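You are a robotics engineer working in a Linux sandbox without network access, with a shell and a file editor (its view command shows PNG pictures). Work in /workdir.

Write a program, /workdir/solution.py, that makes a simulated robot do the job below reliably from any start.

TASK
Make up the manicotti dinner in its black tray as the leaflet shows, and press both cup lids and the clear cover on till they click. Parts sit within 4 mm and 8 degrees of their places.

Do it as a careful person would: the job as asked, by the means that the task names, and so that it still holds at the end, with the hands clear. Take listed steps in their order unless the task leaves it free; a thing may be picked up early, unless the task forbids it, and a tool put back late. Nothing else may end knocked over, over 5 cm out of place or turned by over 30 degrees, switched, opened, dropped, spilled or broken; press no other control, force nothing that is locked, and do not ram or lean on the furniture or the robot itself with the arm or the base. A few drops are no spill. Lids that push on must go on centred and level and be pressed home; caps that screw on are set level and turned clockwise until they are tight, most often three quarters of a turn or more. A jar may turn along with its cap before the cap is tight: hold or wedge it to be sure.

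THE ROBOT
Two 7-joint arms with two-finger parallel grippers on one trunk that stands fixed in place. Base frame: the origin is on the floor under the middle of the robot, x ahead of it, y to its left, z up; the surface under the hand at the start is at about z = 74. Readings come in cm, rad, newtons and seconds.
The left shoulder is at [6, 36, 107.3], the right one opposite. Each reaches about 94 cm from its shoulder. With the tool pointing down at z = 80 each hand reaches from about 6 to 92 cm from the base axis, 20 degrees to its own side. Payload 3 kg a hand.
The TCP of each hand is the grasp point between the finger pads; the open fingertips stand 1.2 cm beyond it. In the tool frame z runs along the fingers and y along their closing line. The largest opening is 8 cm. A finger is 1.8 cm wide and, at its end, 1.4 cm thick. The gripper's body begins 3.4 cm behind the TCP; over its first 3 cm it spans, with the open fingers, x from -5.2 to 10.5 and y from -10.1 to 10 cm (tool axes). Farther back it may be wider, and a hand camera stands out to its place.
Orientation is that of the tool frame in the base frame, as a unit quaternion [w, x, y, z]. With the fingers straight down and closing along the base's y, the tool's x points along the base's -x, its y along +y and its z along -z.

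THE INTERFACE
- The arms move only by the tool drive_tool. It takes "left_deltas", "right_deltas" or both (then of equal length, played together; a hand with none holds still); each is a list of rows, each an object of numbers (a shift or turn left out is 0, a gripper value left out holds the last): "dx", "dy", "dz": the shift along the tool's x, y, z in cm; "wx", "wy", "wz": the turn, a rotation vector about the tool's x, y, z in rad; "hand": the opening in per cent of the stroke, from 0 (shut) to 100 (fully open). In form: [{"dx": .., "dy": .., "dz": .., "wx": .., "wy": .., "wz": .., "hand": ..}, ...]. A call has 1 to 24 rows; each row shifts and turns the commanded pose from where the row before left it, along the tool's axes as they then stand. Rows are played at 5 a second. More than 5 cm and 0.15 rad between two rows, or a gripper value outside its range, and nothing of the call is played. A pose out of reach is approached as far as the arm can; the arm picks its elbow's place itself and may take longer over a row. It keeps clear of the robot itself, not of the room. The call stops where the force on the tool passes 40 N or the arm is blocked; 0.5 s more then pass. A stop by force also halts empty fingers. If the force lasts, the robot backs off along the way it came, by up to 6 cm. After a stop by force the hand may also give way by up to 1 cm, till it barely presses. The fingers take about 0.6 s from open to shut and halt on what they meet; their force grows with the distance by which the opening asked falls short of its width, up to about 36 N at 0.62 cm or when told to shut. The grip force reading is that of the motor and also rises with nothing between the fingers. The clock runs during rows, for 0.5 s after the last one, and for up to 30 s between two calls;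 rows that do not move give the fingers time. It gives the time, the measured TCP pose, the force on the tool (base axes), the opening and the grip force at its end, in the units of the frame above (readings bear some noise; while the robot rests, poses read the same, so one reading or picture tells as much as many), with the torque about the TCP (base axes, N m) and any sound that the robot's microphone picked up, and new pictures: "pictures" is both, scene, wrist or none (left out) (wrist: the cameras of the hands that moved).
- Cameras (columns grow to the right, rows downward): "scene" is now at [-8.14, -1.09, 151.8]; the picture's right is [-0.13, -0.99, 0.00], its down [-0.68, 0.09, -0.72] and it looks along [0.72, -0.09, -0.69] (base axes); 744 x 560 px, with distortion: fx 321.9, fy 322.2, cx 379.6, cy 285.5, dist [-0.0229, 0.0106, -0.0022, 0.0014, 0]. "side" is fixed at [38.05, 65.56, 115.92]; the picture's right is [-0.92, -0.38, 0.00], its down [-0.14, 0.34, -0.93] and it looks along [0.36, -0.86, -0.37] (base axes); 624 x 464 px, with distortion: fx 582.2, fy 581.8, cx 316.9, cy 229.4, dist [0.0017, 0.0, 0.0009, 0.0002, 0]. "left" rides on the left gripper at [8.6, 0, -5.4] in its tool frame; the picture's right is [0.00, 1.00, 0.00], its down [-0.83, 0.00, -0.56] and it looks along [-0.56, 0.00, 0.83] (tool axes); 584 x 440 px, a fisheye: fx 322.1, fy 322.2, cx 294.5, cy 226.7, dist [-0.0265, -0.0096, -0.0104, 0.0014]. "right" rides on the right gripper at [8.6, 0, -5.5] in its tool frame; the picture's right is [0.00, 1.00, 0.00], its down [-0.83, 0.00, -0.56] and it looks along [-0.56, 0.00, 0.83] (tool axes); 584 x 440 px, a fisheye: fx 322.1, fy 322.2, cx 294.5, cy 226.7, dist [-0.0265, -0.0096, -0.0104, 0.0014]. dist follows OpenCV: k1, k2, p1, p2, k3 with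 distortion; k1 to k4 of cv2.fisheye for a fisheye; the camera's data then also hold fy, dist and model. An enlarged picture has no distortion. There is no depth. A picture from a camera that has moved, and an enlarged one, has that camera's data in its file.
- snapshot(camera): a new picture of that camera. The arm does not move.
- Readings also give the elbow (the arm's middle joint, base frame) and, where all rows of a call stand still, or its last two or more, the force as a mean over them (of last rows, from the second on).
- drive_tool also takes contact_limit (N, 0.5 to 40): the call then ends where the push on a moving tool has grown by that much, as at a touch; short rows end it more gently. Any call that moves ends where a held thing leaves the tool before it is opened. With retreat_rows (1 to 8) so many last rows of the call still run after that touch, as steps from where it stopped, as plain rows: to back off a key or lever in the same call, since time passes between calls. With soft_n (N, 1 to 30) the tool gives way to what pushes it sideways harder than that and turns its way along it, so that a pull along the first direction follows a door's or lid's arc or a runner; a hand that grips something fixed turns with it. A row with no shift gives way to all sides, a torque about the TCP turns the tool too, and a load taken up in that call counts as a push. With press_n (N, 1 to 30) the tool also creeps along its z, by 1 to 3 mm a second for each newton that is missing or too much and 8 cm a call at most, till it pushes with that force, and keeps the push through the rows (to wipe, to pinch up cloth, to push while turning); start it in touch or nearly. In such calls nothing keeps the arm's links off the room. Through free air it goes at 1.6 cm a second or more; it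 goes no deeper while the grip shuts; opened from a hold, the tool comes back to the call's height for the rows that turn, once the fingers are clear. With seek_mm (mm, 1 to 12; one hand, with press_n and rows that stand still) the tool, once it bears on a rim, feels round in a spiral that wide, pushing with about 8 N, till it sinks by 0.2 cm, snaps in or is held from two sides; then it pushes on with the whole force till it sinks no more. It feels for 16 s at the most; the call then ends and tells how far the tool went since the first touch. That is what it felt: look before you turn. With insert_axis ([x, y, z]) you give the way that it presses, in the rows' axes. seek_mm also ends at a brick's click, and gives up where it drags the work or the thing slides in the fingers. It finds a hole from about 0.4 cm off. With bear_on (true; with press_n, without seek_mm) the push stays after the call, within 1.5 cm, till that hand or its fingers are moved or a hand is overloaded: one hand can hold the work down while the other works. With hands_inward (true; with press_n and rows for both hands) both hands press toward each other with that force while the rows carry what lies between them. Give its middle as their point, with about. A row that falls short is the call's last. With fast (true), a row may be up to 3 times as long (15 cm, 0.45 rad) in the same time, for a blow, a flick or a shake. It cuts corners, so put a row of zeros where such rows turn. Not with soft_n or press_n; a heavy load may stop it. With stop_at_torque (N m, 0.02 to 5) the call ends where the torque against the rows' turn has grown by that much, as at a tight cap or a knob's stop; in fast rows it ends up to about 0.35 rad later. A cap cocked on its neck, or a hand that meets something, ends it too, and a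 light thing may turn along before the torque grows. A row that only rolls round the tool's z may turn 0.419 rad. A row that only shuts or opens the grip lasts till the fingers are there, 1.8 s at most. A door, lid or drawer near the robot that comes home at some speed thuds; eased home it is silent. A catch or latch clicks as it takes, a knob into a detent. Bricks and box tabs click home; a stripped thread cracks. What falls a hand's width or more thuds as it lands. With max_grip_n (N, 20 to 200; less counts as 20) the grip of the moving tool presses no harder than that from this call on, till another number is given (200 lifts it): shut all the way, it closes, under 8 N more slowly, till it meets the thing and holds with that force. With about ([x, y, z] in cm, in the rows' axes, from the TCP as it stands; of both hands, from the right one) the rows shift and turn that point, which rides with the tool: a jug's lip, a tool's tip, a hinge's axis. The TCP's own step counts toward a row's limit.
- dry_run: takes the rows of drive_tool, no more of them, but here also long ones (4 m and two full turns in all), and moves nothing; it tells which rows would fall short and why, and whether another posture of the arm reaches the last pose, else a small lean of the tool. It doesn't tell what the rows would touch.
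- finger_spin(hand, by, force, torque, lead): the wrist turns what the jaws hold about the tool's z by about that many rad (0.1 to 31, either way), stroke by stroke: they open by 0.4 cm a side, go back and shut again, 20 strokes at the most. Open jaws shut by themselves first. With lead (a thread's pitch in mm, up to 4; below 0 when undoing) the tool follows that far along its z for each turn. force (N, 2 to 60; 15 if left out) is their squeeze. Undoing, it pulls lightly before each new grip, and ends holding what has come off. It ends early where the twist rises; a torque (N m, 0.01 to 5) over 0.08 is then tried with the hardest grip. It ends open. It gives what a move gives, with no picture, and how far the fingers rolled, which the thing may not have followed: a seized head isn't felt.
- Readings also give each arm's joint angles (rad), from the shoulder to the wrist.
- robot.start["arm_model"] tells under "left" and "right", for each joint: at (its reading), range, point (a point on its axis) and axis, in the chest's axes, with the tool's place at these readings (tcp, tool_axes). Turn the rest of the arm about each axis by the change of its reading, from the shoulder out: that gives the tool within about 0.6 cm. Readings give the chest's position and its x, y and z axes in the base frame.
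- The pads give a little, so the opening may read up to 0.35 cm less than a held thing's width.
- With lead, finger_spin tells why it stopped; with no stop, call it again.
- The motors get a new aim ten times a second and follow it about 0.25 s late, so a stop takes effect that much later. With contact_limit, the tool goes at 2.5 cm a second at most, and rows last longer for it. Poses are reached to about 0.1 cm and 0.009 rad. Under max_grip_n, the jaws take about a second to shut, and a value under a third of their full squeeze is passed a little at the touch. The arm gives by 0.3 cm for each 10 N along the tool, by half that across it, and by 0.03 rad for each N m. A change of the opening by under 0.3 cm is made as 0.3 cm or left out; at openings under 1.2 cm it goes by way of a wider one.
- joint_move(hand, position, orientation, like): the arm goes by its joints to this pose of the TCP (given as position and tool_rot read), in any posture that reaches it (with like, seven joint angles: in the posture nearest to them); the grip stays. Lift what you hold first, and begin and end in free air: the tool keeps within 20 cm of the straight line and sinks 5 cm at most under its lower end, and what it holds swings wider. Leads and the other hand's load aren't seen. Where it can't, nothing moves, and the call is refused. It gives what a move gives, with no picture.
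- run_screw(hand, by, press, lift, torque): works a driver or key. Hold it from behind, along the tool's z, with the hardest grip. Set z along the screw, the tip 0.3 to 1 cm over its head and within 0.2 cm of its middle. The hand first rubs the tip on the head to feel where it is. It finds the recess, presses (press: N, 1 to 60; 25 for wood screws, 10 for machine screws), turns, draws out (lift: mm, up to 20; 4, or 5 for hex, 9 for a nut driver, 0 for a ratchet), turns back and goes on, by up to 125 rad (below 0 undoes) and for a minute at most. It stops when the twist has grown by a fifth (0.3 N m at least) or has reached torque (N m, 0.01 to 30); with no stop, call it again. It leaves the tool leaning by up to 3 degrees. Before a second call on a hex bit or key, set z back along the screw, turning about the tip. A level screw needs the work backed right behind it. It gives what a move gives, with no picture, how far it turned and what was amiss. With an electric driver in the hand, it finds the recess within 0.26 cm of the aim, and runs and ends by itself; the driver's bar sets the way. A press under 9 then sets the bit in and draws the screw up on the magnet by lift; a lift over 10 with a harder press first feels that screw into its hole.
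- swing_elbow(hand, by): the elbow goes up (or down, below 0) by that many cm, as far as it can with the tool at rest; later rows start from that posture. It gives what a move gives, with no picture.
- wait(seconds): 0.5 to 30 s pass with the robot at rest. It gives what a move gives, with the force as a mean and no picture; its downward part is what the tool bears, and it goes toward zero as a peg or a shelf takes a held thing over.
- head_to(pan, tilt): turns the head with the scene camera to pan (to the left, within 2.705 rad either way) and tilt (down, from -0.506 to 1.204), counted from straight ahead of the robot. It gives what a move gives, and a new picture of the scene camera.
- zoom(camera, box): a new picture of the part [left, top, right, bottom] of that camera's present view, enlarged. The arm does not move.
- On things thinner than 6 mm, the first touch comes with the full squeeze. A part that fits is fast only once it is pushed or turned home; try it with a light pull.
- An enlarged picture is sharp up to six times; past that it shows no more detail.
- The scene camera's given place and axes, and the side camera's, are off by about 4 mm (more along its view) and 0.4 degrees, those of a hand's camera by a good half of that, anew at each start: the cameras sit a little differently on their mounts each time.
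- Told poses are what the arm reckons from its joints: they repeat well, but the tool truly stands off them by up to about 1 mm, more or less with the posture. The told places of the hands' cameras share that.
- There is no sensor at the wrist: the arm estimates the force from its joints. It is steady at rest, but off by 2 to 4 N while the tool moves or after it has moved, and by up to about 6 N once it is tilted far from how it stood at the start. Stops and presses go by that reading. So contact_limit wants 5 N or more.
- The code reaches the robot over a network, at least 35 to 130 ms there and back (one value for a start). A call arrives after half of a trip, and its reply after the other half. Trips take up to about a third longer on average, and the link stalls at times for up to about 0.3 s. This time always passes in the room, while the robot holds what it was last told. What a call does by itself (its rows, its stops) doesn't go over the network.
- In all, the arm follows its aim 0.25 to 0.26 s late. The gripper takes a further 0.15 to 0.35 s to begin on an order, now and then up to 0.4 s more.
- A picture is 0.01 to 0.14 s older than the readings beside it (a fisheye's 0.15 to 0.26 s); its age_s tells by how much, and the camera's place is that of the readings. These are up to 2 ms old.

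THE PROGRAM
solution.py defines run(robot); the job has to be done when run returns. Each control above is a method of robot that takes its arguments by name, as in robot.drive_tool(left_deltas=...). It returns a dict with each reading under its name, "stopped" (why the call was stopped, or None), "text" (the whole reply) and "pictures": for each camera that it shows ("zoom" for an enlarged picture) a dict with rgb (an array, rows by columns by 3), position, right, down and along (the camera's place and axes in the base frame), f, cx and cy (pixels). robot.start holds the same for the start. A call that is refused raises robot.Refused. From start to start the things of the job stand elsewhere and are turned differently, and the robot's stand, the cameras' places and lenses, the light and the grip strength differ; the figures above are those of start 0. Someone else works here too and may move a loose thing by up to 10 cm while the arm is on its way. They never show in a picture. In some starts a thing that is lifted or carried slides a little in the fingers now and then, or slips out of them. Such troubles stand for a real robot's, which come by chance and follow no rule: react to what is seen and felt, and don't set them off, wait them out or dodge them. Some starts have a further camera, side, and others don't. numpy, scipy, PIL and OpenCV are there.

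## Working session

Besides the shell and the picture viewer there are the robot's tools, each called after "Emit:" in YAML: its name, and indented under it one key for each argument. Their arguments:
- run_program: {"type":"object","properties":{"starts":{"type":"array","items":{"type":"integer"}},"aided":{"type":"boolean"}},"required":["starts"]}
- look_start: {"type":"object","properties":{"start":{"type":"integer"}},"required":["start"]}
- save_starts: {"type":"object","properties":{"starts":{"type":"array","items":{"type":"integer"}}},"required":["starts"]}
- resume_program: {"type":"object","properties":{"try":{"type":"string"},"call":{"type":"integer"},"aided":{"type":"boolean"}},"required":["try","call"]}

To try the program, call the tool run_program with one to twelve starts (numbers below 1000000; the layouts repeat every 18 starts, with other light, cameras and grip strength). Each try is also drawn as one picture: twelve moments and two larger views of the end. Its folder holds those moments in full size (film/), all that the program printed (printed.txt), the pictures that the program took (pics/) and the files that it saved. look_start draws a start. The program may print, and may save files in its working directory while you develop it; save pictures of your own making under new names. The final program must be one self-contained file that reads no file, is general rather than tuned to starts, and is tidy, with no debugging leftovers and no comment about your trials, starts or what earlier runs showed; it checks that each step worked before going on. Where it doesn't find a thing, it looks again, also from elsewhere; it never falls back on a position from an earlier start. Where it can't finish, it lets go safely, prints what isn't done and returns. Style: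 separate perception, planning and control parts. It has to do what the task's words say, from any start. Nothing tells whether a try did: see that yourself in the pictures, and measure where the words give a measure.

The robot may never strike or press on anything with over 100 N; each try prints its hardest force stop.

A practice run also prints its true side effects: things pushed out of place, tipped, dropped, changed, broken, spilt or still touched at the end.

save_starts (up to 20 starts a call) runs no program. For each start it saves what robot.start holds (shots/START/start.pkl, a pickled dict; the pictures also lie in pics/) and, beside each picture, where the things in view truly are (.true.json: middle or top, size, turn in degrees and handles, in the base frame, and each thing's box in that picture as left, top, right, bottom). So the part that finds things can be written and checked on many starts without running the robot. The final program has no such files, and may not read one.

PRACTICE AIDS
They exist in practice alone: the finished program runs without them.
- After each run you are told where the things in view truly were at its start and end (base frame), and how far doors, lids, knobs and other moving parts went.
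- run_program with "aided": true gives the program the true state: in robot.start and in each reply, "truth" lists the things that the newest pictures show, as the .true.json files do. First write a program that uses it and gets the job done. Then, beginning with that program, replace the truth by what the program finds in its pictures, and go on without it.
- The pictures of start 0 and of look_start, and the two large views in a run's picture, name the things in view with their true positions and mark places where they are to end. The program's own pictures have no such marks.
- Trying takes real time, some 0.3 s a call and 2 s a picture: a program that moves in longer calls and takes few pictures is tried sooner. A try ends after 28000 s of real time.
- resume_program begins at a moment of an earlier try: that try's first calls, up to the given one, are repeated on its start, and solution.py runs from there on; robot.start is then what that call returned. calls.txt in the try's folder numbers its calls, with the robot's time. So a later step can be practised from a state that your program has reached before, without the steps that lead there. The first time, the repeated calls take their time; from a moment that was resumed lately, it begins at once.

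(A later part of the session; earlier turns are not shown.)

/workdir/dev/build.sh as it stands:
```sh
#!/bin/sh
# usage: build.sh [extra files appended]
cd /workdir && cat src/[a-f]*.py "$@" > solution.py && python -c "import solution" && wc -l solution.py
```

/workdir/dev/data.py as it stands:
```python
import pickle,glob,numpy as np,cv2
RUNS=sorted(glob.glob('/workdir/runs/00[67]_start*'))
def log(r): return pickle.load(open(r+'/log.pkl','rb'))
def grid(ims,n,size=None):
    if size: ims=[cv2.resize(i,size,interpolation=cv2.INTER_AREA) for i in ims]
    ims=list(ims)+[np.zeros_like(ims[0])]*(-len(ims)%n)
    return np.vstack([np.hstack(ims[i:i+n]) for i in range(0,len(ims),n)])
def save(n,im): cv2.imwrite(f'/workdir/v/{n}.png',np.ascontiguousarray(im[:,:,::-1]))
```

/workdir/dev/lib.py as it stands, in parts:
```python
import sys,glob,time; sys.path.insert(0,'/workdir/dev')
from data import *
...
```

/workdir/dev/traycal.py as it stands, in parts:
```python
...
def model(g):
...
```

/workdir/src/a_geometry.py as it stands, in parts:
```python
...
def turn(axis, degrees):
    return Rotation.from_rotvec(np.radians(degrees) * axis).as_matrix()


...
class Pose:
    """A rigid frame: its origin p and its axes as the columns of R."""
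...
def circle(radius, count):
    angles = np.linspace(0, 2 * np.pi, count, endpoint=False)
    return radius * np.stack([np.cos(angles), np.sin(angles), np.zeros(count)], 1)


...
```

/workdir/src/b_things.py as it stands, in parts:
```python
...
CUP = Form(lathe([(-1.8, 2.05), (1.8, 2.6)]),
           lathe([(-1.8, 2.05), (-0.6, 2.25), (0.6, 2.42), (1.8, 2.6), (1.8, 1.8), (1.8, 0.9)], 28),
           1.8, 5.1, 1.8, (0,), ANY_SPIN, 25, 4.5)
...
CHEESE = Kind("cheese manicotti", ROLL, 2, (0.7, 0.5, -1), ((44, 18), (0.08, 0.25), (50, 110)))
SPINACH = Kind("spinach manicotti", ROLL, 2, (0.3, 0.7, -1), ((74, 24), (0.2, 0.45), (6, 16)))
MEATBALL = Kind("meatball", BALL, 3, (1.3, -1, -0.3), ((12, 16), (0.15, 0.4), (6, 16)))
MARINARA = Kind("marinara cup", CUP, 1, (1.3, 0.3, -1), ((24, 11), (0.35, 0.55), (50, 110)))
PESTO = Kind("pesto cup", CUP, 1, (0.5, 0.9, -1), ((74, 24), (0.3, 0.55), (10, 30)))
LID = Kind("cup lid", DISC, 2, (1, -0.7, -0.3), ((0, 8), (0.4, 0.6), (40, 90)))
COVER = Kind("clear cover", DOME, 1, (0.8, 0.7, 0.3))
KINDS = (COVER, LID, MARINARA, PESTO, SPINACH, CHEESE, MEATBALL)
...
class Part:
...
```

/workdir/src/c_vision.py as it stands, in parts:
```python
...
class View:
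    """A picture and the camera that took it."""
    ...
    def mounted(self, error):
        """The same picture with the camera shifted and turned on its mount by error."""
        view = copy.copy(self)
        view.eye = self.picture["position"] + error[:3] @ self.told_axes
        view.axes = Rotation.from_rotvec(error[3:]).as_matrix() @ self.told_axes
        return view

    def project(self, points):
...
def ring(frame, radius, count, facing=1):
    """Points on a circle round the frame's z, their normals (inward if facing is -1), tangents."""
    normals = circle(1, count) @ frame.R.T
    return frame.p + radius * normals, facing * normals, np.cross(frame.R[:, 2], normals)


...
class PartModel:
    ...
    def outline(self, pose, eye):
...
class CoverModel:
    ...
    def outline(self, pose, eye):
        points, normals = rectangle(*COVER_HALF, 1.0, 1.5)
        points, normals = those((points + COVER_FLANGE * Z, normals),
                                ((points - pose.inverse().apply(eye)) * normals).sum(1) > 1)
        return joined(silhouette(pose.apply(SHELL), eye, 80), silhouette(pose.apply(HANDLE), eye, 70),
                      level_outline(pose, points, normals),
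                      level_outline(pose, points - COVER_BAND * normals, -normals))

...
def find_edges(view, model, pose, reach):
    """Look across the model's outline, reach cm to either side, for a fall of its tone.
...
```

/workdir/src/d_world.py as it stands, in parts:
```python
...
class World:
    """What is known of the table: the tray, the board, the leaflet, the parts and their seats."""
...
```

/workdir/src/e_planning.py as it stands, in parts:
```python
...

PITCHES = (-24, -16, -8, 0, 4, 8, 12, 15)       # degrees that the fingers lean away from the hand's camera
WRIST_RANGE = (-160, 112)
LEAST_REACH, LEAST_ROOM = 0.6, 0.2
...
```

```bash
cd /workdir && sed -i 's/^PITCHES = (-24, -16, -8, 0, 4, 8, 12, 15)       #/PITCHES = (-16, -8, 0, 4, 8, 12, 15)            #/; s/^WRIST_RANGE = (-160, 112)/WRIST_RANGE = (-120, 112)/' src/e_planning.py && OPENBLAS_NUM_THREADS=1 timeout 500 python /tmp/pl.py 12 | tail -8;  OPENBLAS_NUM_THREADS=1 timeout 500 python /tmp/pl.py $(seq 0 17); dev/build.sh dev/hooks.py
```

```text
meatball           left  round pocket 1         cost 0.2 sh 0.0 | y   0 p  0 room2.00 re9.0 | y -30 p  0 room0.86 re2.4 | lift 3.6 det 0
pesto cup          right front cup pocket       cost 0.3 sh 0.0 | y   0 p  4 room2.00 re2.1 | y  15 p  4 room1.33 re9.0 | lift 3.9 det 0
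marinara cup       left  board                  cost 3.1 sh 0.0 | y   0 p  0 room2.00 re9.0 | y -21 p  0 room2.00 re9.0 | lift 1.3 det 0
marinara cup       right back cup pocket        cost 0.1 sh 0.0 | y   9 p  0 room2.00 re2.3 | y  15 p  0 room1.05 re3.5 | lift 3.9 det 0
cup lid            right top of the marinara cu cost 0.1 sh 0.0 | y   0 p  0 room1.52 re9.0 | y  15 p  0 room2.00 re3.6 | lift 5.3 det 0
cup lid            right top of the pesto cup   cost 0.1 sh 0.0 | y   0 p  0 room2.00 re9.0 | y  15 p  0 room1.86 re9.0 | lift 5.3 det 0
clear cover        right tray's rim             cost 0.4 sh 0.0 | y   9 p  0 room2.00 re9.0 | y -90 p  0 room2.00 re5.6 | lift 6.9 det 0
12 moves 17 worst 6.7 3s
0 moves 14 worst 5.8 2s
1 moves 15 worst 6.7 2s
2 moves 15 worst 6.9 2s
3 moves 15 worst 6.7 2s
4 moves 15 worst 6.7 2s
5 moves 16 worst 6.9 2s
6 moves 16 worst 6.8 2s
7 moves 15 worst 6.6 2s
8 moves 15 worst 6.7 2s
9 moves 15 worst 6.7 2s
10 moves 15 worst 6.7 2s
11 moves 15 worst 6.7 2s
12 moves 17 worst 6.7 2s
13 moves 15 worst 6.7 2s
14 moves 14 worst 5.7 2s
15 moves 16 worst 6.9 2s
16 moves 17 worst 6.8 3s
17 moves 16 worst 6.8 2s
1563 solution.py
```

Emit:
run_program:
  starts: [14,15]
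  aided: true

```text
start 14: the program ran to its end; ended at 608 s after 426 calls; force stops 0; side effects: none; picture: runs/008_start14/film.png
truly, at the start (base frame, cm): frozen cheese manicotti middle [79.9, 21.8, 76.6], turned -86.0 degrees; frozen spinach manicotti middle [80.2, 11.4, 76.6], turned -93.0 degrees; frozen cheese manicotti middle [80.1, 16.6, 76.6], turned -87.0 degrees; frozen spinach manicotti middle [80.3, 6.2, 76.6], turned -91.0 degrees; frozen meatball middle [68.7, 20.5, 76.9], turned -89.0 degrees; frozen meatball middle [69.4, 13.8, 76.9], turned -39.0 degrees; frozen meatball middle [69.0, 6.9, 76.9], turned 11.0 degrees; marinara portion cup middle [60.4, 18.3, 77.0], turned -89.0 degrees; pesto portion cup middle [60.7, 8.7, 77.0], turned -89.0 degrees; portion cup lid middle [60.3, -17.7, 74.5], turned -81.0 degrees; portion cup lid middle [61.9, -27.4, 74.5], turned -94.0 degrees; dome cover middle [72.9, -48.1, 76.6], turned -10.0 degrees; prep board middle [72.3, 13.8, 74.6], turned -89.0 degrees; dinner tray middle [77.6, -14.0, 75.3], turned -90.0 degrees
truly, at the end (base frame, cm): frozen cheese manicotti middle [80.2, -3.7, 75.8], turned -90.0 degrees; frozen spinach manicotti middle [80.2, -8.2, 75.8], turned -92.0 degrees; frozen cheese manicotti middle [80.2, -12.9, 75.8], turned -90.0 degrees; frozen spinach manicotti middle [80.2, -17.6, 75.8], turned -90.0 degrees; frozen meatball middle [72.3, -4.5, 76.2], turned -112.0 degrees; frozen meatball middle [72.2, -10.5, 76.2], turned -39.0 degrees; frozen meatball middle [72.2, -16.6, 76.1], turned 28.0 degrees; marinara portion cup middle [81.7, -23.3, 76.2], turned -86.0 degrees; pesto portion cup middle [73.5, -23.2, 76.2], turned -67.0 degrees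; portion cup lid middle [73.5, -23.2, 77.9], turned -75.0 degrees; portion cup lid middle [81.7, -23.3, 77.9], turned -93.0 degrees; dome cover middle [77.6, -13.9, 78.6], turned -90.0 degrees
The dinner is made up; lids and cover clicked home.

start 15: the program ran to its end; ended at 635 s after 412 calls; force stops 0; side effects: none; picture: runs/008_start15/film.png
truly, at the start (base frame, cm): frozen cheese manicotti middle [84.6, 28.6, 76.6], turned -74.0 degrees; frozen spinach manicotti middle [86.9, 18.5, 76.6], turned -81.0 degrees; frozen cheese manicotti middle [85.8, 23.5, 76.6], turned -75.0 degrees; frozen spinach manicotti middle [88.1, 13.4, 76.6], turned -79.0 degrees; frozen meatball middle [73.8, 25.1, 76.9], turned -77.0 degrees; frozen meatball middle [75.9, 18.6, 76.9], turned -27.0 degrees; frozen meatball middle [76.8, 11.9, 76.9], turned 23.0 degrees; marinara portion cup middle [66.2, 21.4, 77.0], turned -77.0 degrees; pesto portion cup middle [68.3, 12.0, 77.0], turned -77.0 degrees; portion cup lid middle [61.3, -8.9, 74.5], turned -67.0 degrees; portion cup lid middle [62.8, -28.0, 74.5], turned -90.0 degrees; dome cover middle [83.4, -45.9, 76.6], turned 5.0 degrees; prep board middle [78.8, 19.3, 74.6], turned -77.0 degrees; dinner tray middle [77.6, -14.0, 75.3], turned -90.0 degrees
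truly, at the end (base frame, cm): frozen cheese manicotti middle [80.2, -13.0, 75.8], turned -90.0 degrees; frozen spinach manicotti middle [80.2, -8.1, 75.8], turned -90.0 degrees; frozen cheese manicotti middle [80.3, -3.5, 75.8], turned -90.0 degrees; frozen spinach manicotti middle [80.4, -17.6, 75.8], turned -90.0 degrees; frozen meatball middle [72.3, -4.4, 76.2], turned -84.0 degrees; frozen meatball middle [72.2, -10.5, 76.2], turned -46.0 degrees; frozen meatball middle [72.2, -16.6, 76.1], turned 20.0 degrees; marinara portion cup middle [81.7, -23.3, 76.2], turned -104.0 degrees; pesto portion cup middle [73.5, -23.3, 76.2], turned -57.0 degrees; portion cup lid middle [73.5, -23.3, 77.9], turned -63.0 degrees; portion cup lid middle [81.7, -23.3, 77.9], turned -87.0 degrees; dome cover middle [77.6, -13.9, 78.6], turned -90.0 degrees
The dinner is made up; lids and cover clicked home.
```

```bash
cd /workdir && cut -c1-210 runs/008_start15/out.txt
```

```text
[15 23s] calibrate [ 77.62 -13.98  74.  ] 0.25 [ 0.11 -0.21  0.06] [0.44 0.01 0.05] q0.96
[25 42s] calibrate [ 77.68 -14.    74.  ] 0.02 [-0.01  0.24  0.22] [0.3  0.02 0.01] q0.94
[25 42s] calibrate [ 77.68 -14.    74.  ] 0.02 [0.31 0.43 0.15] [ 0.23  0.39 -0.03] q0.99
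[30 47s]   loose clear cover [ 83.56 -45.94  74.  ] ERR [ 0.16 -0.04  0.  ] yaw 0.1 tilt 0.0/0 
[30 47s]   loose cup lid [ 62.94 -28.    74.5 ] ERR [0.14 0.   0.  ] yaw 0.0 tilt 0.0/0 
[30 47s]   loose cup lid [61.38 -8.93 74.5 ] ERR [ 0.08 -0.03  0.  ] yaw 0.0 tilt 0.0/0 
[30 47s]   loose marinara cup [66.26 21.3  77.  ] ERR [ 0.06 -0.1   0.  ] yaw 0.0 tilt 0.0/0 
[30 47s]   loose pesto cup [68.34 11.96 77.  ] ERR [ 0.04 -0.04  0.  ] yaw 0.0 tilt 0.0/0 
[30 47s]   loose spinach manicotti [86.96 18.39 76.55] ERR [ 0.06 -0.11 -0.05] yaw -0.1 tilt 0.0/0 
[30 47s]   loose spinach manicotti [88.11 13.34 76.55] ERR [ 0.01 -0.06 -0.05] yaw 0.2 tilt 0.0/0 
[30 47s]   loose cheese manicotti [85.91 23.47 76.55] ERR [ 0.11 -0.03 -0.05] yaw -0.2 tilt 0.0/0 
[30 47s]   loose cheese manicotti [84.77 28.52 76.55] ERR [ 0.17 -0.08 -0.05] yaw -0.2 tilt 0.0/0 
[30 47s]   loose meatball [76.02 18.58 76.9 ] ERR [ 0.12 -0.02  0.  ] yaw 0.0 tilt 0.0/0 
[30 47s]   loose meatball [76.93 11.84 76.9 ] ERR [ 0.13 -0.06  0.  ] yaw 0.0 tilt 0.0/0 
[30 47s]   loose meatball [73.92 25.08 76.9 ] ERR [ 0.12 -0.02  0.  ] yaw 0.0 tilt 0.0/0 
[33 57s]   see close_in 14 spinach manicotti 11.0 True [88.17 13.4  76.54] 11 moved [ 0.07  0.05 -0.01] ERR [ 0.07 -0.   -0.06] yaw 0.3 tilt 0.0/0 
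[36 60s]   see close_in 15 spinach manicotti 3.0 True [88.24 13.41 76.52] 11 moved [ 0.07  0.01 -0.01] ERR [ 0.14  0.01 -0.08] yaw 0.3 tilt 0.0/0 
[36 60s] MOVE spinach manicotti left -> slot 1 cost 5.8 | [84.71 12.7  77.45] yaw 11 pitch 15 room 1.25 reach 2.1 | [76.68 -3.75 76.68] yaw 0 pitch 15 room 0.43 reach 2.9
[39 66s]   felt [-0.03  0.01 -0.01] 0.35 [-0.4, 1.3, -0.1]
[40 67s]   gripped 2.64 [-0.04 -0.   -0.  ]
[43 73s]   held 16 [-0.08  0.    0.02] 0.3 q0.94 ERR [ 0.14 -0.04 -0.06] yaw 0.7 tilt 0.2/0 
[43 73s]   tray True [-0.01 -0.02  0.03] 0.18
[45 76s]   felt [-0.   -0.03  0.23] 0.25 [-1.2, 1.3, 3.6]
[51 83s]   tray True [-0.06 -0.09 -0.02] 0.23
[51 83s]   see check 17 spinach manicotti 3.0 True [80.05 -3.82 75.71] -0 moved [-0.12  0.   -0.01] ERR [ 0.05 -0.02 -0.09] yaw -0.2 tilt 0.0/0 
[51 83s]   checked False off [-0.12  0.   -0.01] click False
[55 93s]   see close_in 18 spinach manicotti 11.0 True [80.09 -3.73 75.73] 0 moved [0.04 0.09 0.02] ERR [ 0.09  0.07 -0.07] yaw 0.3 tilt 0.0/0 
[58 96s]   see close_in 19 spinach manicotti 3.0 True [80.09 -3.73 75.72] 0 moved [ 0. -0. -0.] ERR [ 0.09  0.07 -0.08] yaw 0.3 tilt 0.0/0 
[58 96s] MOVE spinach manicotti right -> slot 4 cost 1.8 | [78.59 -3.74 76.56] yaw 0 pitch 4 room 0.40 reach 1.8 | [ 78.73 -17.63  76.58] yaw 0 pitch 4 room 2.00 reach 6.2
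[61 101s]   felt [-0.    0.06  0.1 ] 0.50 [-0.8, -0.2, 1.4]
[62 103s]   gripped 2.64 [0.01 0.07 0.11]
[65 107s]   held 20 [-0.11  0.    0.11] 0.1 q0.88 ERR [ 0.21 -0.   -0.05] yaw 0.1 tilt 0.2/1 
[65 107s]   tray True [-0.08 -0.05  0.04] 0.04
[67 110s]    drive_tool {'contact_limit': 5} [78.52, -17.57, 77.45] [-0.1, 0.2, 1.4] stopped in row 7 (right hand): the force on the tool changed by as much as was asked; the  []
[67 110s]   felt [-0.07  0.04  0.98] 0.17 [-0.1, 0.2, 1.4]
[69 113s]   felt [0.06 0.01 0.2 ] 0.30 [1.3, 0.7, 2.5]
[75 119s]   tray True [-0.05 -0.05  0.04] 0.07
[75 119s]   see check 21 spinach manicotti 3.0 True [ 80.33 -17.61  75.82] 0 moved [ 0.1  -0.02  0.02] ERR [ 0.13 -0.01  0.02] yaw 0.2 tilt 0.0/0 
[75 119s]   checked True off [ 0.1  -0.02  0.02] click False
[79 127s]   see close_in 22 cheese manicotti 11.0 True [84.74 28.63 76.55] 16 moved [-0.03  0.11 -0.  ] ERR [ 0.14  0.03 -0.05] yaw 0.1 tilt 0.0/0 
[82 130s]   see close_in 23 cheese manicotti 3.0 True [84.73 28.6  76.55] 16 moved [-0.01 -0.03  0.  ] ERR [ 0.13  0.   -0.05] yaw 0.1 tilt 0.0/0 
[82 130s] MOVE cheese manicotti left -> slot 1 cost 6.2 | [81.27 27.6  77.45] yaw 16 pitch 12 room 1.05 reach 7.8 | [76.61 -3.8  76.69] yaw 0 pitch 12 room 0.45 reach 2.2
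[85 135s]   felt [-0.06 -0.04 -0.07] 0.28 [-0.4, 1.1, 0.5]
[86 137s]   gripped 2.64 [-0.03  0.02 -0.09]
[90 145s]   held 24 [-0.07 -0.02 -0.  ] 0.3 q0.90 ERR [ 0.13  0.01 -0.02] yaw 0.8 tilt 0.2/0 
[90 145s]   tray True [-0.07 -0.07 -0.03] 0.20
[92 149s]    drive_tool {'contact_limit': 5} [76.47, -3.85, 76.65] [-0.7, 0.8, -0.2] stopped in row 9 (left hand): the force on the tool changed by as much as was asked; the c []
[92 149s]   felt [-0.02 -0.03  0.3 ] 0.07 [-0.7, 0.8, -0.2]
[98 155s]   tray True [-0.04  0.   -0.02] 0.19
[98 155s]   see check 25 cheese manicotti 3.0 True [80.13 -3.83 75.73] -0 moved [-0.06 -0.09  0.01] ERR [ 0.13 -0.03 -0.07] yaw -0.5 tilt 0.0/1 
[98 155s]   checked False off [-0.06 -0.09  0.01] click False
[102 166s]   see close_in 26 cheese manicotti 11.0 True [79.99 -3.77 76.08] -0 moved [-0.14  0.06  0.34] ERR [-0.01  0.03  0.28] yaw -0.3 tilt 1.0/1 
[105 169s]   see close_in 27 cheese manicotti 3.0 True [80.17 -3.81 75.76] -0 moved [ 0.18 -0.05 -0.32] ERR [ 0.17 -0.01 -0.04] yaw -0.5 tilt 0.0/1 
[108 171s]   see close_in 28 cheese manicotti 3.0 True [80.19 -3.8  75.75] -1 moved [ 0.02  0.01 -0.  ] ERR [ 0.19 -0.   -0.05] yaw -0.6 tilt 0.0/1 
[108 171s] MOVE cheese manicotti right -> slot 3 cost 2.2 | [80.19 -3.8  76.66] yaw -1 pitch 12 room 0.53 reach 2.6 | [ 80.23 -12.93  76.64] yaw 0 pitch 12 room 0.51 reach 5.8
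[111 177s]   felt [-0.   -0.05  0.02] 0.33 [0.2, 0.4, 2.1]
[112 178s]   gripped 2.62 [-0.01 -0.04  0.04]
[115 182s]   held 29 [-0.04  0.05 -0.02] 0.4 q0.92 ERR [0.18 0.   0.08] yaw 0.5 tilt 0.3/1 
[115 182s]   tray True [0.   0.06 0.04] 0.08
[117 186s]    drive_tool {'contact_limit': 5} [80.24, -12.97, 76.67] [-0.4, 0.0, 1.3] stopped in row 9 (right hand): the force on the tool changed by as much as was asked; the  []
[117 186s]   felt [ 0.   -0.04  0.25] 0.27 [-0.4, 0.0, 1.3]
[123 192s]   tray True [0.02 0.04 0.02] 0.06
[123 192s]   see check 30 cheese manicotti 3.0 True [ 80.23 -12.92  75.82] -0 moved [-0.07 -0.02  0.05] ERR [ 0.13 -0.02  0.02] yaw -0.0 tilt 0.0/0 
[123 192s]   checked True off [-0.07 -0.02  0.05] click False
[127 202s]   see close_in 31 spinach manicotti 11.0 True [87.04 18.42 76.54] 8 moved [-0.01 -0.13  0.02] ERR [ 0.14 -0.08 -0.06] yaw -0.6 tilt 0.0/0 
[130 204s]   see close_in 32 spinach manicotti 3.0 True [87.08 18.48 76.51] 9 moved [ 0.04  0.06 -0.02] ERR [ 0.18 -0.02 -0.09] yaw 0.4 tilt 0.0/0 
[130 204s] MOVE spinach manicotti left -> slot 1 cost 6.7 | [83.92 17.96 77.42] yaw 9 pitch 12 room 0.73 reach 3.6 | [77.08 -3.71 76.68] yaw 0 pitch 12 room 0.43 reach 1.9
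[133 210s]   felt [ 0.05  0.   -0.02] 0.30 [-1.8, 0.5, 0.2]
[134 211s]   gripped 2.64 [ 0.04 -0.02 -0.04]
[137 217s]   held 33 [-0.03  0.01 -0.03] 0.3 q0.96 ERR [ 0.2  -0.03 -0.07] yaw -0.0 tilt 0.2/0 
[137 217s]   tray True [-0.05  0.02  0.  ] 0.17
[139 221s]    drive_tool {'contact_limit': 5} [76.98, -3.74, 76.65] [-0.8, 0.1, 1.9] stopped in row 9 (left hand): the force on the tool changed by as much as was asked; the c []
[139 221s]   felt [0.01 0.01 0.28] 0.32 [-0.8, 0.1, 1.9]
[145 227s]   tray True [-0.04  0.04 -0.03] 0.16
[145 227s]   see check 34 spinach manicotti 3.0 True [80.13 -3.71 75.71] -0 moved [-0.08 -0.01  0.  ] ERR [ 0.13 -0.11 -0.09] yaw -0.3 tilt 0.0/0 
[145 227s]   checked False off [-0.08 -0.01  0.  ] click False
[149 238s]   see close_in 35 spinach manicotti 11.0 True [80.16 -3.67 75.71] -1 moved [ 0.03  0.03 -0.  ] ERR [ 0.16 -0.07 -0.09] yaw -0.6 tilt 0.0/0 
[152 241s]   see close_in 36 spinach manicotti 3.0 True [80.23 -3.71 75.71] -1 moved [ 0.07 -0.03  0.  ] ERR [ 0.23 -0.11 -0.09] yaw -0.5 tilt 0.0/0 
[152 241s] MOVE spinach manicotti right -> slot 2 cost 2.4 | [80.23 -3.71 76.61] yaw -1 pitch 12 room 0.43 reach 2.5 | [80.22 -8.3  76.62] yaw 0 pitch 12 room 0.51 reach 4.3
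[155 247s]    drive_tool {'contact_limit': 5} [80.18, -3.69, 76.67] [-0.3, 0.0, 0.5] stopped in row 12 (right hand): the force on the tool changed by as much as was asked; the []
[155 247s]   felt [-0.05  0.02  0.06] 0.18 [-0.3, 0.0, 0.5]
[156 248s]   gripped 2.62 [-0.05  0.02  0.07]
[159 252s]   held 37 [-0.06  0.04  0.07] 0.2 q0.91 ERR [ 0.18  0.02 -0.05] yaw 0.1 tilt 0.1/0 
[159 252s]   tray True [0.02 0.11 0.03] 0.12
[161 255s]    drive_tool {'contact_limit': 5} [80.18, -8.21, 76.66] [1.1, -1.2, 1.6] stopped in row 9 (right hand): the force on the tool changed by as much as was asked; the  []
[161 255s]   felt [-0.03  0.06  0.17] 0.28 [1.1, -1.2, 1.6]
[167 261s]   tray True [0.04 0.08 0.01] 0.05
[167 261s]   see check 38 spinach manicotti 3.0 True [80.17 -8.21 75.79] 0 moved [-0.14  0.05  0.03] ERR [ 0.07 -0.01 -0.01] yaw 0.2 tilt 0.0/0 
[167 261s]   checked True off [-0.14  0.05  0.03] click False
[171 271s]   see close_in 39 cheese manicotti 11.0 True [85.89 23.54 76.55] 15 moved [ 0.03 -0.02  0.02] ERR [ 0.09  0.04 -0.05] yaw 0.2 tilt 0.0/0 
[174 273s]   see close_in 40 cheese manicotti 3.0 True [85.87 23.53 76.55] 15 moved [-0.02 -0.02 -0.  ] ERR [ 0.07  0.03 -0.05] yaw 0.1 tilt 0.0/0 
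[174 273s] MOVE cheese manicotti left -> slot 1 cost 2.4 | [82.39 22.59 77.45] yaw 15 pitch 12 room 2.00 reach 5.9 | [76.71 -3.67 76.66] yaw 0 pitch 12 room 0.45 reach 2.2
[177 279s]   felt [-0.05  0.03  0.04] 0.18 [-1.6, 0.2, -0.3]
[178 281s]   gripped 2.64 [-0.06  0.01  0.04]
[182 289s]   held 41 [-0.06 -0.    0.06] 0.2 q0.96 ERR [ 0.09  0.02 -0.05] yaw 0.8 tilt 0.1/0 
[182 289s]   tray True [-0.05  0.05 -0.01] 0.19
[184 292s]    drive_tool {'contact_limit': 5} [76.59, -3.77, 76.68] [-1.1, 0.8, -0.4] stopped in row 9 (left hand): the force on the tool changed by as much as was asked; the c []
[184 292s]   felt [ 0.07 -0.05  0.26] 0.12 [-1.1, 0.8, -0.4]
[190 298s]   tray True [-0.    0.04 -0.04] 0.19
[190 298s]   see check 42 cheese manicotti 3.0 True [80.22 -3.77 75.7 ] -0 moved [-0.02 -0.08  0.01] ERR [ 0.02 -0.07 -0.1 ] yaw -0.0 tilt 0.0/0 
[190 298s]   checked True off [-0.02 -0.08  0.01] click False
[193 302s]   see close_in 43 meatball 11.0 True [76.87 11.84 76.91] 0 moved [-0.06  0.    0.01] ERR [ 0.07 -0.06  0.01] yaw 0.0 tilt 0.0/0 
[196 304s]   see close_in 44 meatball 3.0 True [76.86 11.88 76.92] 0 moved [-0.01  0.03  0.01] ERR [ 0.06 -0.02  0.02] yaw 0.0 tilt 0.0/0 
[196 304s] MOVE meatball left -> round pocket 1 cost 2.0 | [76.86 11.88 77.37] yaw -15 pitch 0 room 2.00 reach 5.2 | [72.24 -4.53 76.5 ] yaw -30 pitch 0 room 0.86 reach 2.4
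[199 310s]   felt [-0.    0.02  0.03] 0.13 [-1.5, 0.3, 1.2]
[200 312s]   gripped 3.52 [-0.01  0.02  0.01]
[203 317s]   held 45 [ 0.06  0.04 -0.02] 0.0 q0.89 ERR [-0.05 -0.01  0.06] yaw 0.0 tilt 0.0/0 
[203 317s]   tray True [-0.07  0.1   0.01] 0.17
[205 320s]    drive_tool {'contact_limit': 5} [72.26, -4.58, 76.57] [-0.2, 0.4, -0.4] stopped in row 9 (left hand): the force on the tool changed by as much as was asked; the c []
[205 320s]   felt [ 0.05 -0.05  0.28] 0.32 [-0.2, 0.4, -0.4]
[211 327s]   tray True [-0.    0.06 -0.04] 0.10
[211 327s]   see check 46 meatball 3.0 True [72.25 -4.5  76.08] 0 moved [-0.01 -0.01  0.02] ERR [ 0.05 -0.   -0.02] yaw 0.0 tilt 0.0/0 
[211 327s]   checked False off [-0.01 -0.01  0.02] click False
[215 337s]   see close_in 47 meatball 11.0 True [72.31 -4.46 76.07] 0 moved [ 0.07  0.04 -0.01] ERR [ 0.11  0.04 -0.03] yaw 0.0 tilt 0.0/0 
[218 340s]   see close_in 48 meatball 3.0 True [72.33 -4.47 76.06] 0 moved [ 0.02 -0.   -0.01] ERR [ 0.13  0.03 -0.04] yaw 0.0 tilt 0.0/0 
[218 340s] MOVE meatball right -> round pocket 3 cost 0.4 | [72.33 -4.47 76.51] yaw 0 pitch 0 room 0.82 reach 6.5 | [ 72.28 -16.7   76.52] yaw 15 pitch -0 room 2.00 reach 10.9
[221 345s]   felt [ 0.1  -0.03  0.05] 0.32 [-0.2, -0.2, 1.6]
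[222 347s]   gripped 3.52 [0.05 0.01 0.06]
[225 351s]   held 49 [-0.08  0.01  0.12] 0.0 q0.90 ERR [ 0.2   0.05 -0.07] yaw 0.0 tilt 0.0/0 
[225 351s]   tray True [0.01 0.11 0.02] -0.03
[227 355s]   felt [ 0.03 -0.02  0.22] 0.10 [1.3, 0.4, 3.0]
[233 361s]   tray True [-0.02  0.09  0.01] -0.02
[233 361s]   see check 50 meatball 3.0 True [ 72.29 -16.63  76.11] 0 moved [0.02 0.03 0.  ] ERR [ 0.09 -0.03  0.01] yaw 0.0 tilt 0.0/0 
[233 361s]   checked True off [0.02 0.03 0.  ] click False
[237 370s]   see close_in 51 meatball 11.0 True [75.96 18.57 76.89] 0 moved [ 0.05 -0.07 -0.02] ERR [ 0.06 -0.03 -0.01] yaw 0.0 tilt 0.0/0 
[240 372s]   see close_in 52 meatball 3.0 True [76.01 18.59 76.87] 0 moved [ 0.05  0.02 -0.02] ERR [ 0.11 -0.01 -0.03] yaw 0.0 tilt 0.0/0 
[240 372s] MOVE meatball left -> round pocket 2 cost 0.7 | [76.01 18.59 77.43] yaw -15 pitch 12 room 2.00 reach 11.6 | [ 72.26 -10.56  76.66] yaw -30 pitch 12 room 0.94 reach 2.8
[243 378s]   felt [ 0.01  0.05 -0.04] 0.09 [-0.7, 0.8, -0.1]
[244 380s]   gripped 3.52 [ 0.    0.06 -0.04]
[248 388s]   held 53 [ 0.04  0.04 -0.11] 0.0 q0.96 ERR [-0.01  0.02  0.02] yaw 0.0 tilt 0.0/0 
[248 388s]   tray True [-0.05  0.07  0.  ] 0.05
[250 391s]    drive_tool {'contact_limit': 5} [72.32, -10.65, 76.66] [-0.6, 0.6, 1.1] stopped in row 9 (left hand): the force on the tool changed by as much as was asked; the c []
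[250 391s]   felt [ 0.05 -0.    0.36] 0.29 [-0.6, 0.6, 1.1]
[256 397s]   tray True [-0.03  0.02 -0.03] 0.14
[256 397s]   see check 54 meatball 3.0 True [ 72.36 -10.61  76.07] 0 moved [ 0.12  0.03 -0.01] ERR [ 0.16 -0.01 -0.03] yaw 0.0 tilt 0.0/0 
[256 397s]   checked True off [ 0.12  0.03 -0.01] click False
[259 402s]   see close_in 55 meatball 11.0 True [73.9  25.12 76.9 ] 0 moved [ 0.09  0.04 -0.03] ERR [ 0.1   0.02 -0.  ] yaw 0.0 tilt 0.0/0 
[262 404s]   see close_in 56 meatball 3.0 True [73.89 25.13 76.9 ] 0 moved [-0.02  0.02  0.  ] ERR [0.09 0.03 0.  ] yaw 0.0 tilt 0.0/0 
[262 404s] MOVE meatball left -> round pocket 1 cost 0.2 | [73.89 25.13 77.35] yaw -15 pitch 0 room 2.00 reach 11.3 | [72.22 -4.54 76.52] yaw -30 pitch 0 room 0.86 reach 2.4
[265 409s]   felt [-0.06  0.07  0.06] 0.31 [-0.2, -0.5, 1.1]
[266 411s]   gripped 3.52 [-0.07  0.06  0.07]
[270 418s]   held 57 [ 0.05 -0.01  0.03] 0.0 q0.88 ERR [-0.04 -0.04  0.02] yaw 0.0 tilt 0.0/0 
[270 418s]   tray True [-0.05  0.07 -0.01] 0.08
[272 422s]    drive_tool {'contact_limit': 5} [72.29, -4.58, 76.68] [-0.8, 1.4, 0.2] stopped in row 9 (left hand): the force on the tool changed by as much as was asked; the c []
[272 422s]   felt [ 0.04 -0.07  0.36] 0.28 [-0.8, 1.4, 0.2]
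[278 428s]   tray True [ 0.05  0.05 -0.01] 0.04
[278 428s]   see check 58 meatball 3.0 True [72.32 -4.54 76.11] 0 moved [-0.01 -0.03  0.02] ERR [ 0.02 -0.04  0.01] yaw 0.0 tilt 0.0/0 
[278 428s]   checked True off [-0.01 -0.03  0.02] click False
[282 438s]   see close_in 59 pesto cup 11.0 True [68.41 11.98 76.98] -0 moved [ 0.09  0.07 -0.02] ERR [ 0.11 -0.02 -0.02] yaw 0.0 tilt 0.0/0 
[285 441s]   see close_in 60 pesto cup 3.0 True [68.45 12.01 76.97] 0 moved [ 0.04  0.02 -0.01] ERR [ 0.15  0.01 -0.03] yaw 0.0 tilt 0.0/0 
[285 441s] MOVE pesto cup right -> front cup pocket cost 0.3 | [68.45 12.01 78.8 ] yaw -0 pitch 4 room 2.00 reach 2.6 | [ 73.64 -23.41  78.03] yaw 15 pitch 4 room 1.36 reach 12.6
[288 446s]   felt [0.05 0.02 0.03] 0.14 [0.8, -0.5, 1.7]
[289 448s]   gripped 4.86 [0.01 0.04 0.01]
[293 457s]   held 61 [-0.19  0.    0.04] 0.1 q0.71 ERR [ 0.36  0.05 -0.05] yaw 0.0 tilt 0.3/0 BIG
[293 457s]   tray True [ 0.07 -0.05 -0.01] 0.04
[295 460s]    drive_tool {'contact_limit': 5} [73.59, -23.51, 77.97] [0.0, 0.6, 2.3] stopped in row 9 (right hand): the force on the tool changed by as much as was asked; the  []
[295 460s]   felt [0.12 0.04 0.16] 0.25 [0.0, 0.6, 2.3]
[301 466s]   tray True [ 0.01 -0.07 -0.07] -0.02
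[301 466s]   see check 62 pesto cup 3.0 True [ 73.44 -23.47  76.2 ] -0 moved [-0.14  0.05  0.06] ERR [0.14 0.03 0.  ] yaw 0.0 tilt 0.0/0 
[301 466s]   checked True off [-0.14  0.05  0.06] click False
[304 471s]   see close_in 63 marinara cup 11.0 True [66.29 21.35 77.02] -0 moved [ 0.01 -0.01 -0.  ] ERR [ 0.09 -0.05  0.02] yaw 0.0 tilt 0.0/0 
[307 473s]   see close_in 64 marinara cup 3.0 True [66.31 21.39 77.04] -0 moved [0.02 0.04 0.02] ERR [ 0.11 -0.01  0.04] yaw 0.0 tilt 0.0/0 
[307 473s] MOVE marinara cup right -> back cup pocket cost 0.9 | [66.31 21.39 78.97] yaw 45 pitch 15 room 2.00 reach 1.7 | [ 81.78 -23.52  78.07] yaw 15 pitch 15 room 1.49 reach 7.9
[310 479s]   felt [-0.03 -0.02 -0.01] 0.33 [0.9, -0.6, 2.3]
[311 481s]   gripped 4.86 [-0.02 -0.02  0.01]
[315 491s]   held 65 [-0.55 -0.02  0.3 ] 0.2 q0.98 ERR [ 0.75  0.13 -0.08] yaw 0.0 tilt 0.4/0 BIG
[315 491s]   tray True [-0.07 -0.11  0.03] -0.07
[318 493s]   held 66 [-0.1   0.09  0.1 ] 0.1 q0.95 ERR [ 0.74  0.23 -0.12] yaw 0.0 tilt 0.1/0 BIG
[318 493s]   tray True [-0.07 -0.06  0.02] -0.08
[320 496s]    drive_tool {'contact_limit': 5} [81.04, -23.76, 78.97] [0.3, -0.2, 1.9] stopped in row 8 (right hand): the force on the tool changed by as much as was asked; the  []
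[320 496s]   felt [0.03 0.01 0.85] 0.11 [0.3, -0.2, 1.9]
[322 499s]    drive_tool {'contact_limit': 5} [81.17, -23.75, 78.96] [-0.9, -0.1, 2.1] stopped in row 5 (right hand): the force on the tool changed by as much as was asked; the  []
[322 499s]   felt [-0.04  0.02  0.84] 0.11 [-0.9, -0.1, 2.1]
[324 501s]    drive_tool {'contact_limit': 5} [80.9, -23.77, 78.96] [-1.0, 0.2, 1.5] stopped in row 5 (right hand): the force on the tool changed by as much as was asked; the  []
[324 501s]   felt [0.09 0.   0.84] 0.11 [-1.0, 0.2, 1.5]
[326 504s]    drive_tool {'contact_limit': 5} [80.95, -23.63, 78.96] [-0.1, -1.7, 0.7] stopped in row 5 (right hand): the force on the tool changed by as much as was asked; the  []
[326 504s]   felt [-0.06 -0.06  0.84] 0.11 [-0.1, -1.7, 0.7]
[328 507s]    drive_tool {'contact_limit': 5} [81.02, -23.95, 78.97] [0.2, -0.8, 1.8] stopped in row 5 (right hand): the force on the tool changed by as much as was asked; the  []
[328 507s]   felt [0.01 0.02 0.85] 0.37 [0.2, -0.8, 1.8]
[334 513s]   tray True [-0.03 -0.11 -0.07] -0.10
[334 513s]   see check 67 marinara cup 3.0 True [ 81.65 -23.6   76.38] 0 moved [-0.08 -0.03  0.24] ERR [-0.05 -0.1   0.18] yaw 0.0 tilt 0.2/0 
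[334 513s]   checked True off [-0.08 -0.03  0.24] click False
[337 517s]   see close_in 68 cup lid 11.0 True [ 62.97 -28.03  74.48] -0 moved [ 0.02 -0.03 -0.02] ERR [ 0.17 -0.03 -0.02] yaw 0.0 tilt 0.0/0 
[340 519s]   see close_in 69 cup lid 3.0 True [ 62.95 -28.02  74.48] -0 moved [-0.01  0.01 -0.  ] ERR [ 0.15 -0.02 -0.02] yaw 0.0 tilt 0.0/0 
[340 519s] MOVE cup lid right -> top of the marinara cup cost 0.0 | [ 62.95 -28.02  75.4 ] yaw 15 pitch -0 room 2.00 reach 22.0 | [ 81.73 -23.57  78.81] yaw 15 pitch -0 room 2.00 reach 3.5
[343 524s]   felt [-0.04 -0.04 -0.04] 0.18 [1.2, -1.0, 1.9]
[344 526s]   gripped 5.68 [-0.04 -0.06 -0.02]
[347 531s]   held 70 [-0.07  0.02  0.03] 0.0 q0.96 ERR [ 0.16 -0.01 -0.02] yaw 0.0 tilt 0.1/0 
[347 531s]   tray True [-0.08 -0.09 -0.08] -0.07
[349 535s]    drive_tool {'contact_limit': 5} [81.69, -23.55, 78.94] [0.1, -0.1, 0.2] stopped in row 9 (right hand): the force on the tool changed by as much as was asked; the  []
[349 535s]   felt [0.07 0.03 0.37] 0.24 [0.1, -0.1, 0.2]
[351 539s]    drive_tool {'press_n': 22} [81.84, -23.52, 78.77] [-4.8, -0.2, 22.1]  ['heard: snap']
[357 546s]   tray True [-0.05 -0.12 -0.1 ] 0.00
[357 546s]   see check 71 cup lid 3.0 True [ 81.91 -23.49  77.91] -0 moved [0.18 0.08 0.06] ERR [0.11 0.01 0.01] yaw 0.0 tilt 0.0/0 
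[357 546s]   checked True off [0.18 0.08 0.06] click True
[360 550s]   see close_in 72 cup lid 11.0 True [61.41 -8.92 74.46] -0 moved [ 0.02  0.01 -0.04] ERR [ 0.11 -0.02 -0.04] yaw 0.0 tilt 0.0/0 
[363 552s]   see close_in 73 cup lid 3.0 True [61.44 -8.91 74.46] -0 moved [ 0.03  0.02 -0.  ] ERR [ 0.14 -0.01 -0.04] yaw 0.0 tilt 0.0/0 
[363 552s] MOVE cup lid right -> top of the pesto cup cost 0.0 | [61.44 -8.91 75.38] yaw 15 pitch -0 room 2.00 reach 17.9 | [ 73.53 -23.57  78.77] yaw 15 pitch -0 room 1.89 reach 11.6
[366 558s]   felt [ 0.01 -0.03  0.03] 0.13 [0.7, 0.6, 2.3]
[367 559s]   gripped 5.68 [-0.   -0.06 -0.01]
[370 564s]   held 74 [ 0.    0.03 -0.03] 0.0 q0.86 ERR [ 0.07 -0.02 -0.03] yaw 0.0 tilt 0.3/0 
[370 564s]   tray True [ 0.03 -0.08 -0.05] -0.01
[372 568s]    drive_tool {'contact_limit': 5} [73.56, -23.52, 78.92] [0.1, 0.1, 1.9] stopped in row 9 (right hand): the force on the tool changed by as much as was asked; the  []
[372 568s]   felt [-0.06  0.03  0.37] 0.32 [0.1, 0.1, 1.9]
[373 570s]    drive_tool {'press_n': 14} [73.74, -23.47, 78.78] [-2.2, 0.4, 11.8]  ['heard: snap']
[379 576s]   tray True [-0.15 -0.11 -0.12] 0.02
[379 576s]   see check 75 cup lid 3.0 True [ 73.76 -23.46  77.88] -0 moved [0.33 0.11 0.05] ERR [ 0.16  0.04 -0.02] yaw 0.0 tilt 0.0/0 
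[379 576s]   checked True off [0.33 0.11 0.05] click True
[382 579s]   tray True [ 0.08 -0.2  -0.15] 0.00
[382 579s]   see inspect 76 spinach manicotti 0 True [ 80.74 -17.63  75.61] -0 moved [0.38 0.11 0.01] ERR [ 0.34 -0.03 -0.19] yaw -0.2 tilt 0.0/1 BIG
[382 579s]   see inspect 76 spinach manicotti 0 True [80.59 -8.29 75.6 ] 1 moved [0.23 0.26 0.  ] ERR [ 0.39  0.11 -0.2 ] yaw -0.0 tilt 0.0/0 BIG
[382 579s]   see inspect 76 cheese manicotti 0 True [80.76 -3.64 75.6 ] 0 moved [0.41 0.31 0.  ] ERR [ 0.46  0.26 -0.2 ] yaw 0.1 tilt 0.0/0 BIG
[382 579s]   see inspect 76 meatball 0 True [ 72.36 -16.68  76.48] 0 moved [-0.    0.26  0.53] ERR [0.06 0.12 0.38] yaw 0.0 tilt 0.0/0 BIG
[385 584s]   tray True [ 0.09  0.32 -0.02] 0.01
[388 590s]   see close_in 78 clear cover 11.0 True [ 83.46 -45.93  74.02] 5 moved [-0.1   0.02  0.02] ERR [ 0.06 -0.03  0.02] yaw 0.1 tilt 0.0/0 
[391 593s]   see close_in 79 clear cover 3.0 True [ 83.51 -45.93  74.01] 5 moved [ 0.05 -0.   -0.02] ERR [ 0.11 -0.03  0.01] yaw 0.2 tilt 0.0/0 
[391 593s] MOVE clear cover right -> tray's rim cost 0.4 | [ 83.51 -45.92  79.21] yaw 5 pitch -0 room 2.00 reach 2.2 | [ 77.77 -13.68  81.23] yaw -90 pitch -0 room 2.00 reach 5.4
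[394 599s]   felt [ 0.02 -0.09  0.  ] 0.51 [0.3, 0.6, 1.7]
[395 600s]   gripped 1.74 [ 0.03 -0.09  0.01]
[399 609s]   held 80 [-0.01  0.01  0.01] 0.3 q0.68 ERR [ 0.05 -0.1  -0.09] yaw -0.2 tilt 0.2/0 
[401 612s]    drive_tool {'contact_limit': 5} [77.83, -13.61, 81.47] [0.5, 0.8, 1.2] stopped in row 9 (right hand): the force on the tool changed by as much as was asked; the  []
[401 612s]   felt [0.07 0.05 0.47] 0.61 [0.5, 0.8, 1.2]
[405 624s]    drive_tool {'press_n': 30, 'seek_mm': 3} [77.66, -14.08, 81.09] [-2.0, 0.4, 1.3] stopped in row 8 (right hand): it sank and bears again, or is held from two sides; the com ['the right tool went si
[411 631s]   see check 81 clear cover 3.0 True [ 77.71 -13.8   75.97] -90 moved [-0.06 -0.12 -0.06] ERR [ 0.11  0.1  -0.03] yaw 0.1 tilt 0.0/0 
[411 631s]   checked True off [-0.06 -0.12 -0.06] click True
[412 634s] PRINT The dinner is made up; lids and cover clicked home.
[412 634s] cpu 24
```

View /workdir/runs/008_start15/film.png

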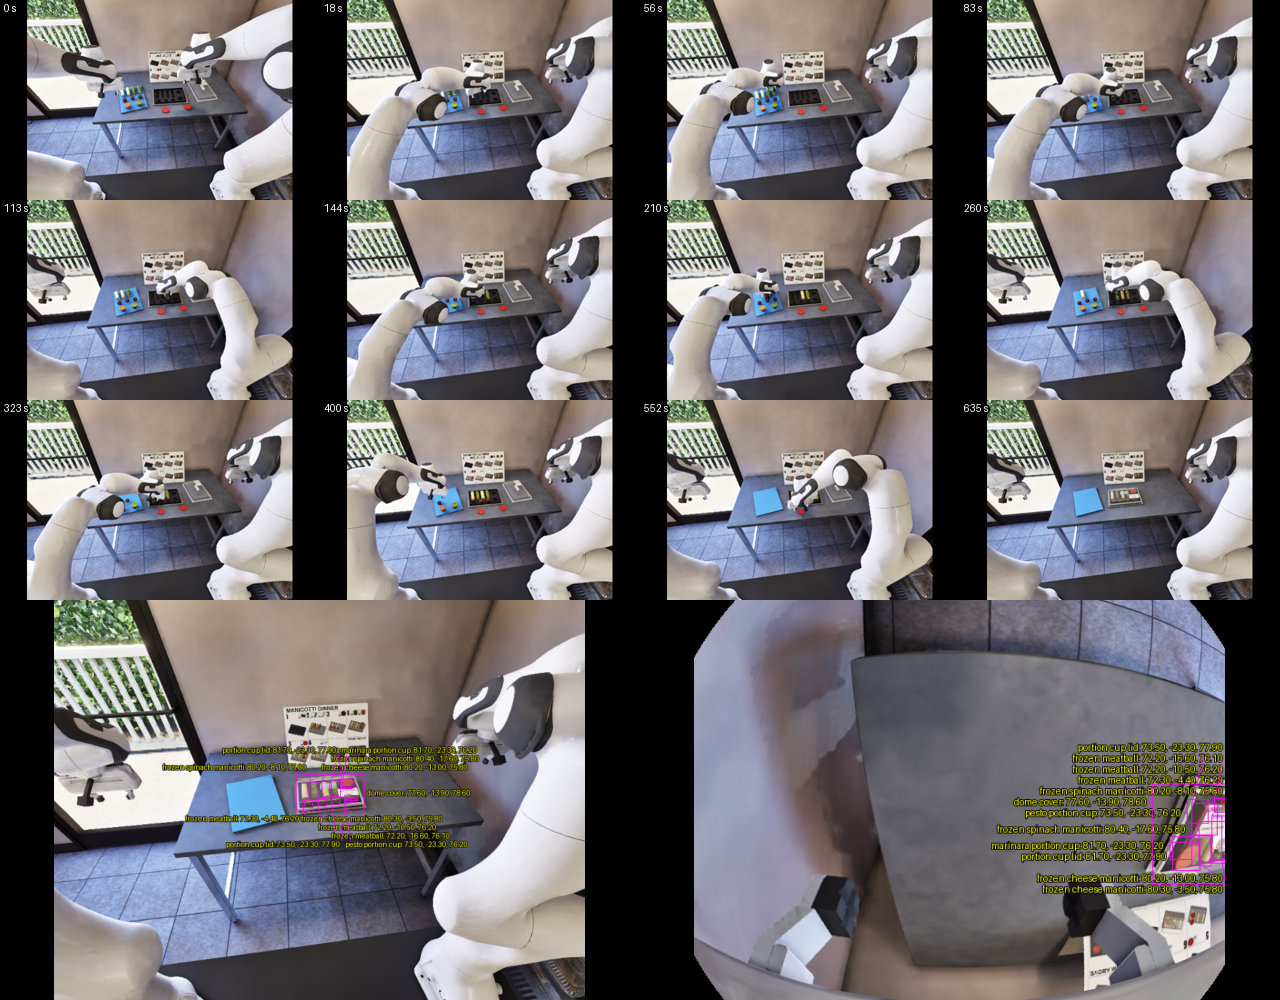

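```bash
cd /workdir && cat > dev/lib2.py <<'E'
import sys,glob,time,pickle,os; sys.path.insert(0,'/workdir/dev')
from data import grid,save,log
for f in sorted(glob.glob('/workdir/src/[a-f]*.py')): exec(compile(open(f).read(),f,'exec'))
np.set_printoptions(precision=2,suppress=True,linewidth=170)
KN={'frozen cheese manicotti':CHEESE,'frozen spinach manicotti':SPINACH,'frozen meatball':MEATBALL,'marinara portion cup':MARINARA,'pesto portion cup':PESTO,'portion cup lid':LID,'dome cover':COVER}
BY={k.name:k for k in KINDS}
def runs(*pats): return sorted(r for p in pats for r in glob.glob(f'/workdir/runs/{p}') if os.path.exists(r+'/log.pkl'))
def tpose(t): return Pose(np.subtract(t['centre'],[0,0,2.6*('cover' in t['name'])]),turn(Z,t['yaw']+(90 if 'manicotti' in t['name'] else 0)))
def true(e,kind,p): return min((t for t in e['truth'] if KN.get(t['name']) is kind),key=lambda t:np.linalg.norm(tpose(t).p-p),default=None)
def tool(e): return Pose(*e['tool'])
def view(e): return (View(e['pic'],tool(e),e['opening']) if e['hand'] else View(e['pic'])).mounted(e['mount'])
def world(e):
    W=World(); W.tray=Pose(*e['tray']); W.tray_home=Pose(*e['home']); W.board=e['board'] and Pose(*e['board'])
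    for n,p,R,s in e['parts']:
        W.parts.append(Part(BY[n],Pose(p,R)))
        if s is not None: W.seats[s].part=W.parts[-1]
    return W
def draw(v,model,pose,reach=0.12,s=2,im=None,c=(255,0,255)):
    if im is None: im=cv2.resize(v.picture['rgb'],None,fx=s,fy=s,interpolation=cv2.INTER_CUBIC)
    pts=model.outline(pose,v.eye)[0]
    for u in (v.project(pts)+.5)*s-.5: cv2.circle(im,tuple(int(round(a)) for a in u),1,c,-1)
    if reach:
        for u in (find_edges(v,model,pose,reach)[1]+.5)*s-.5: cv2.circle(im,tuple(int(round(a)) for a in u),1,(0,255,255),-1)
    return im
def dots(im,v,pts,s,c):
    for u in (v.project(pts)+.5)*s-.5: cv2.circle(im,tuple(int(round(a)) for a in u),1,c,-1)
def crop(im,uv,s,r=170):
    im=cv2.copyMakeBorder(im,r,r,r,r,cv2.BORDER_CONSTANT); x,y=np.clip(np.int32(uv*s),0,[im.shape[1]-2*r,im.shape[0]-2*r]); return im[y:y+2*r,x:x+2*r]
E
cat > /tmp/c.py <<'E'
exec(open('dev/lib2.py').read())
ims=[]
for r in runs('008*'):
    for e in log(r):
        for c in e['calls']:
            if c[0]=='held' and BY[c[1]].form is CUP and len(ims)<4:
                v=view(e); k=BY[c[1]]; P=tool(e)@Pose(*c[2]); s=3
                im=cv2.resize(v.picture['rgb'],None,fx=s,fy=s,interpolation=cv2.INTER_CUBIC)
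                dots(im,v,ring(P@Pose(1.6*Z),2.53,60)[0],s,(255,0,255)); dots(im,v,ring(P@Pose(1.8*Z),2.6,60)[0],s,(0,255,255)); dots(im,v,ring(P@Pose(-1.8*Z),2.05,60)[0],s,(255,255,0))
                ims.append(crop(im,v.project(P.p+0.5*Z),s,400))
save('c',grid(ims,2))
E
OPENBLAS_NUM_THREADS=1 python /tmp/c.py
```

```text
(no output)
```

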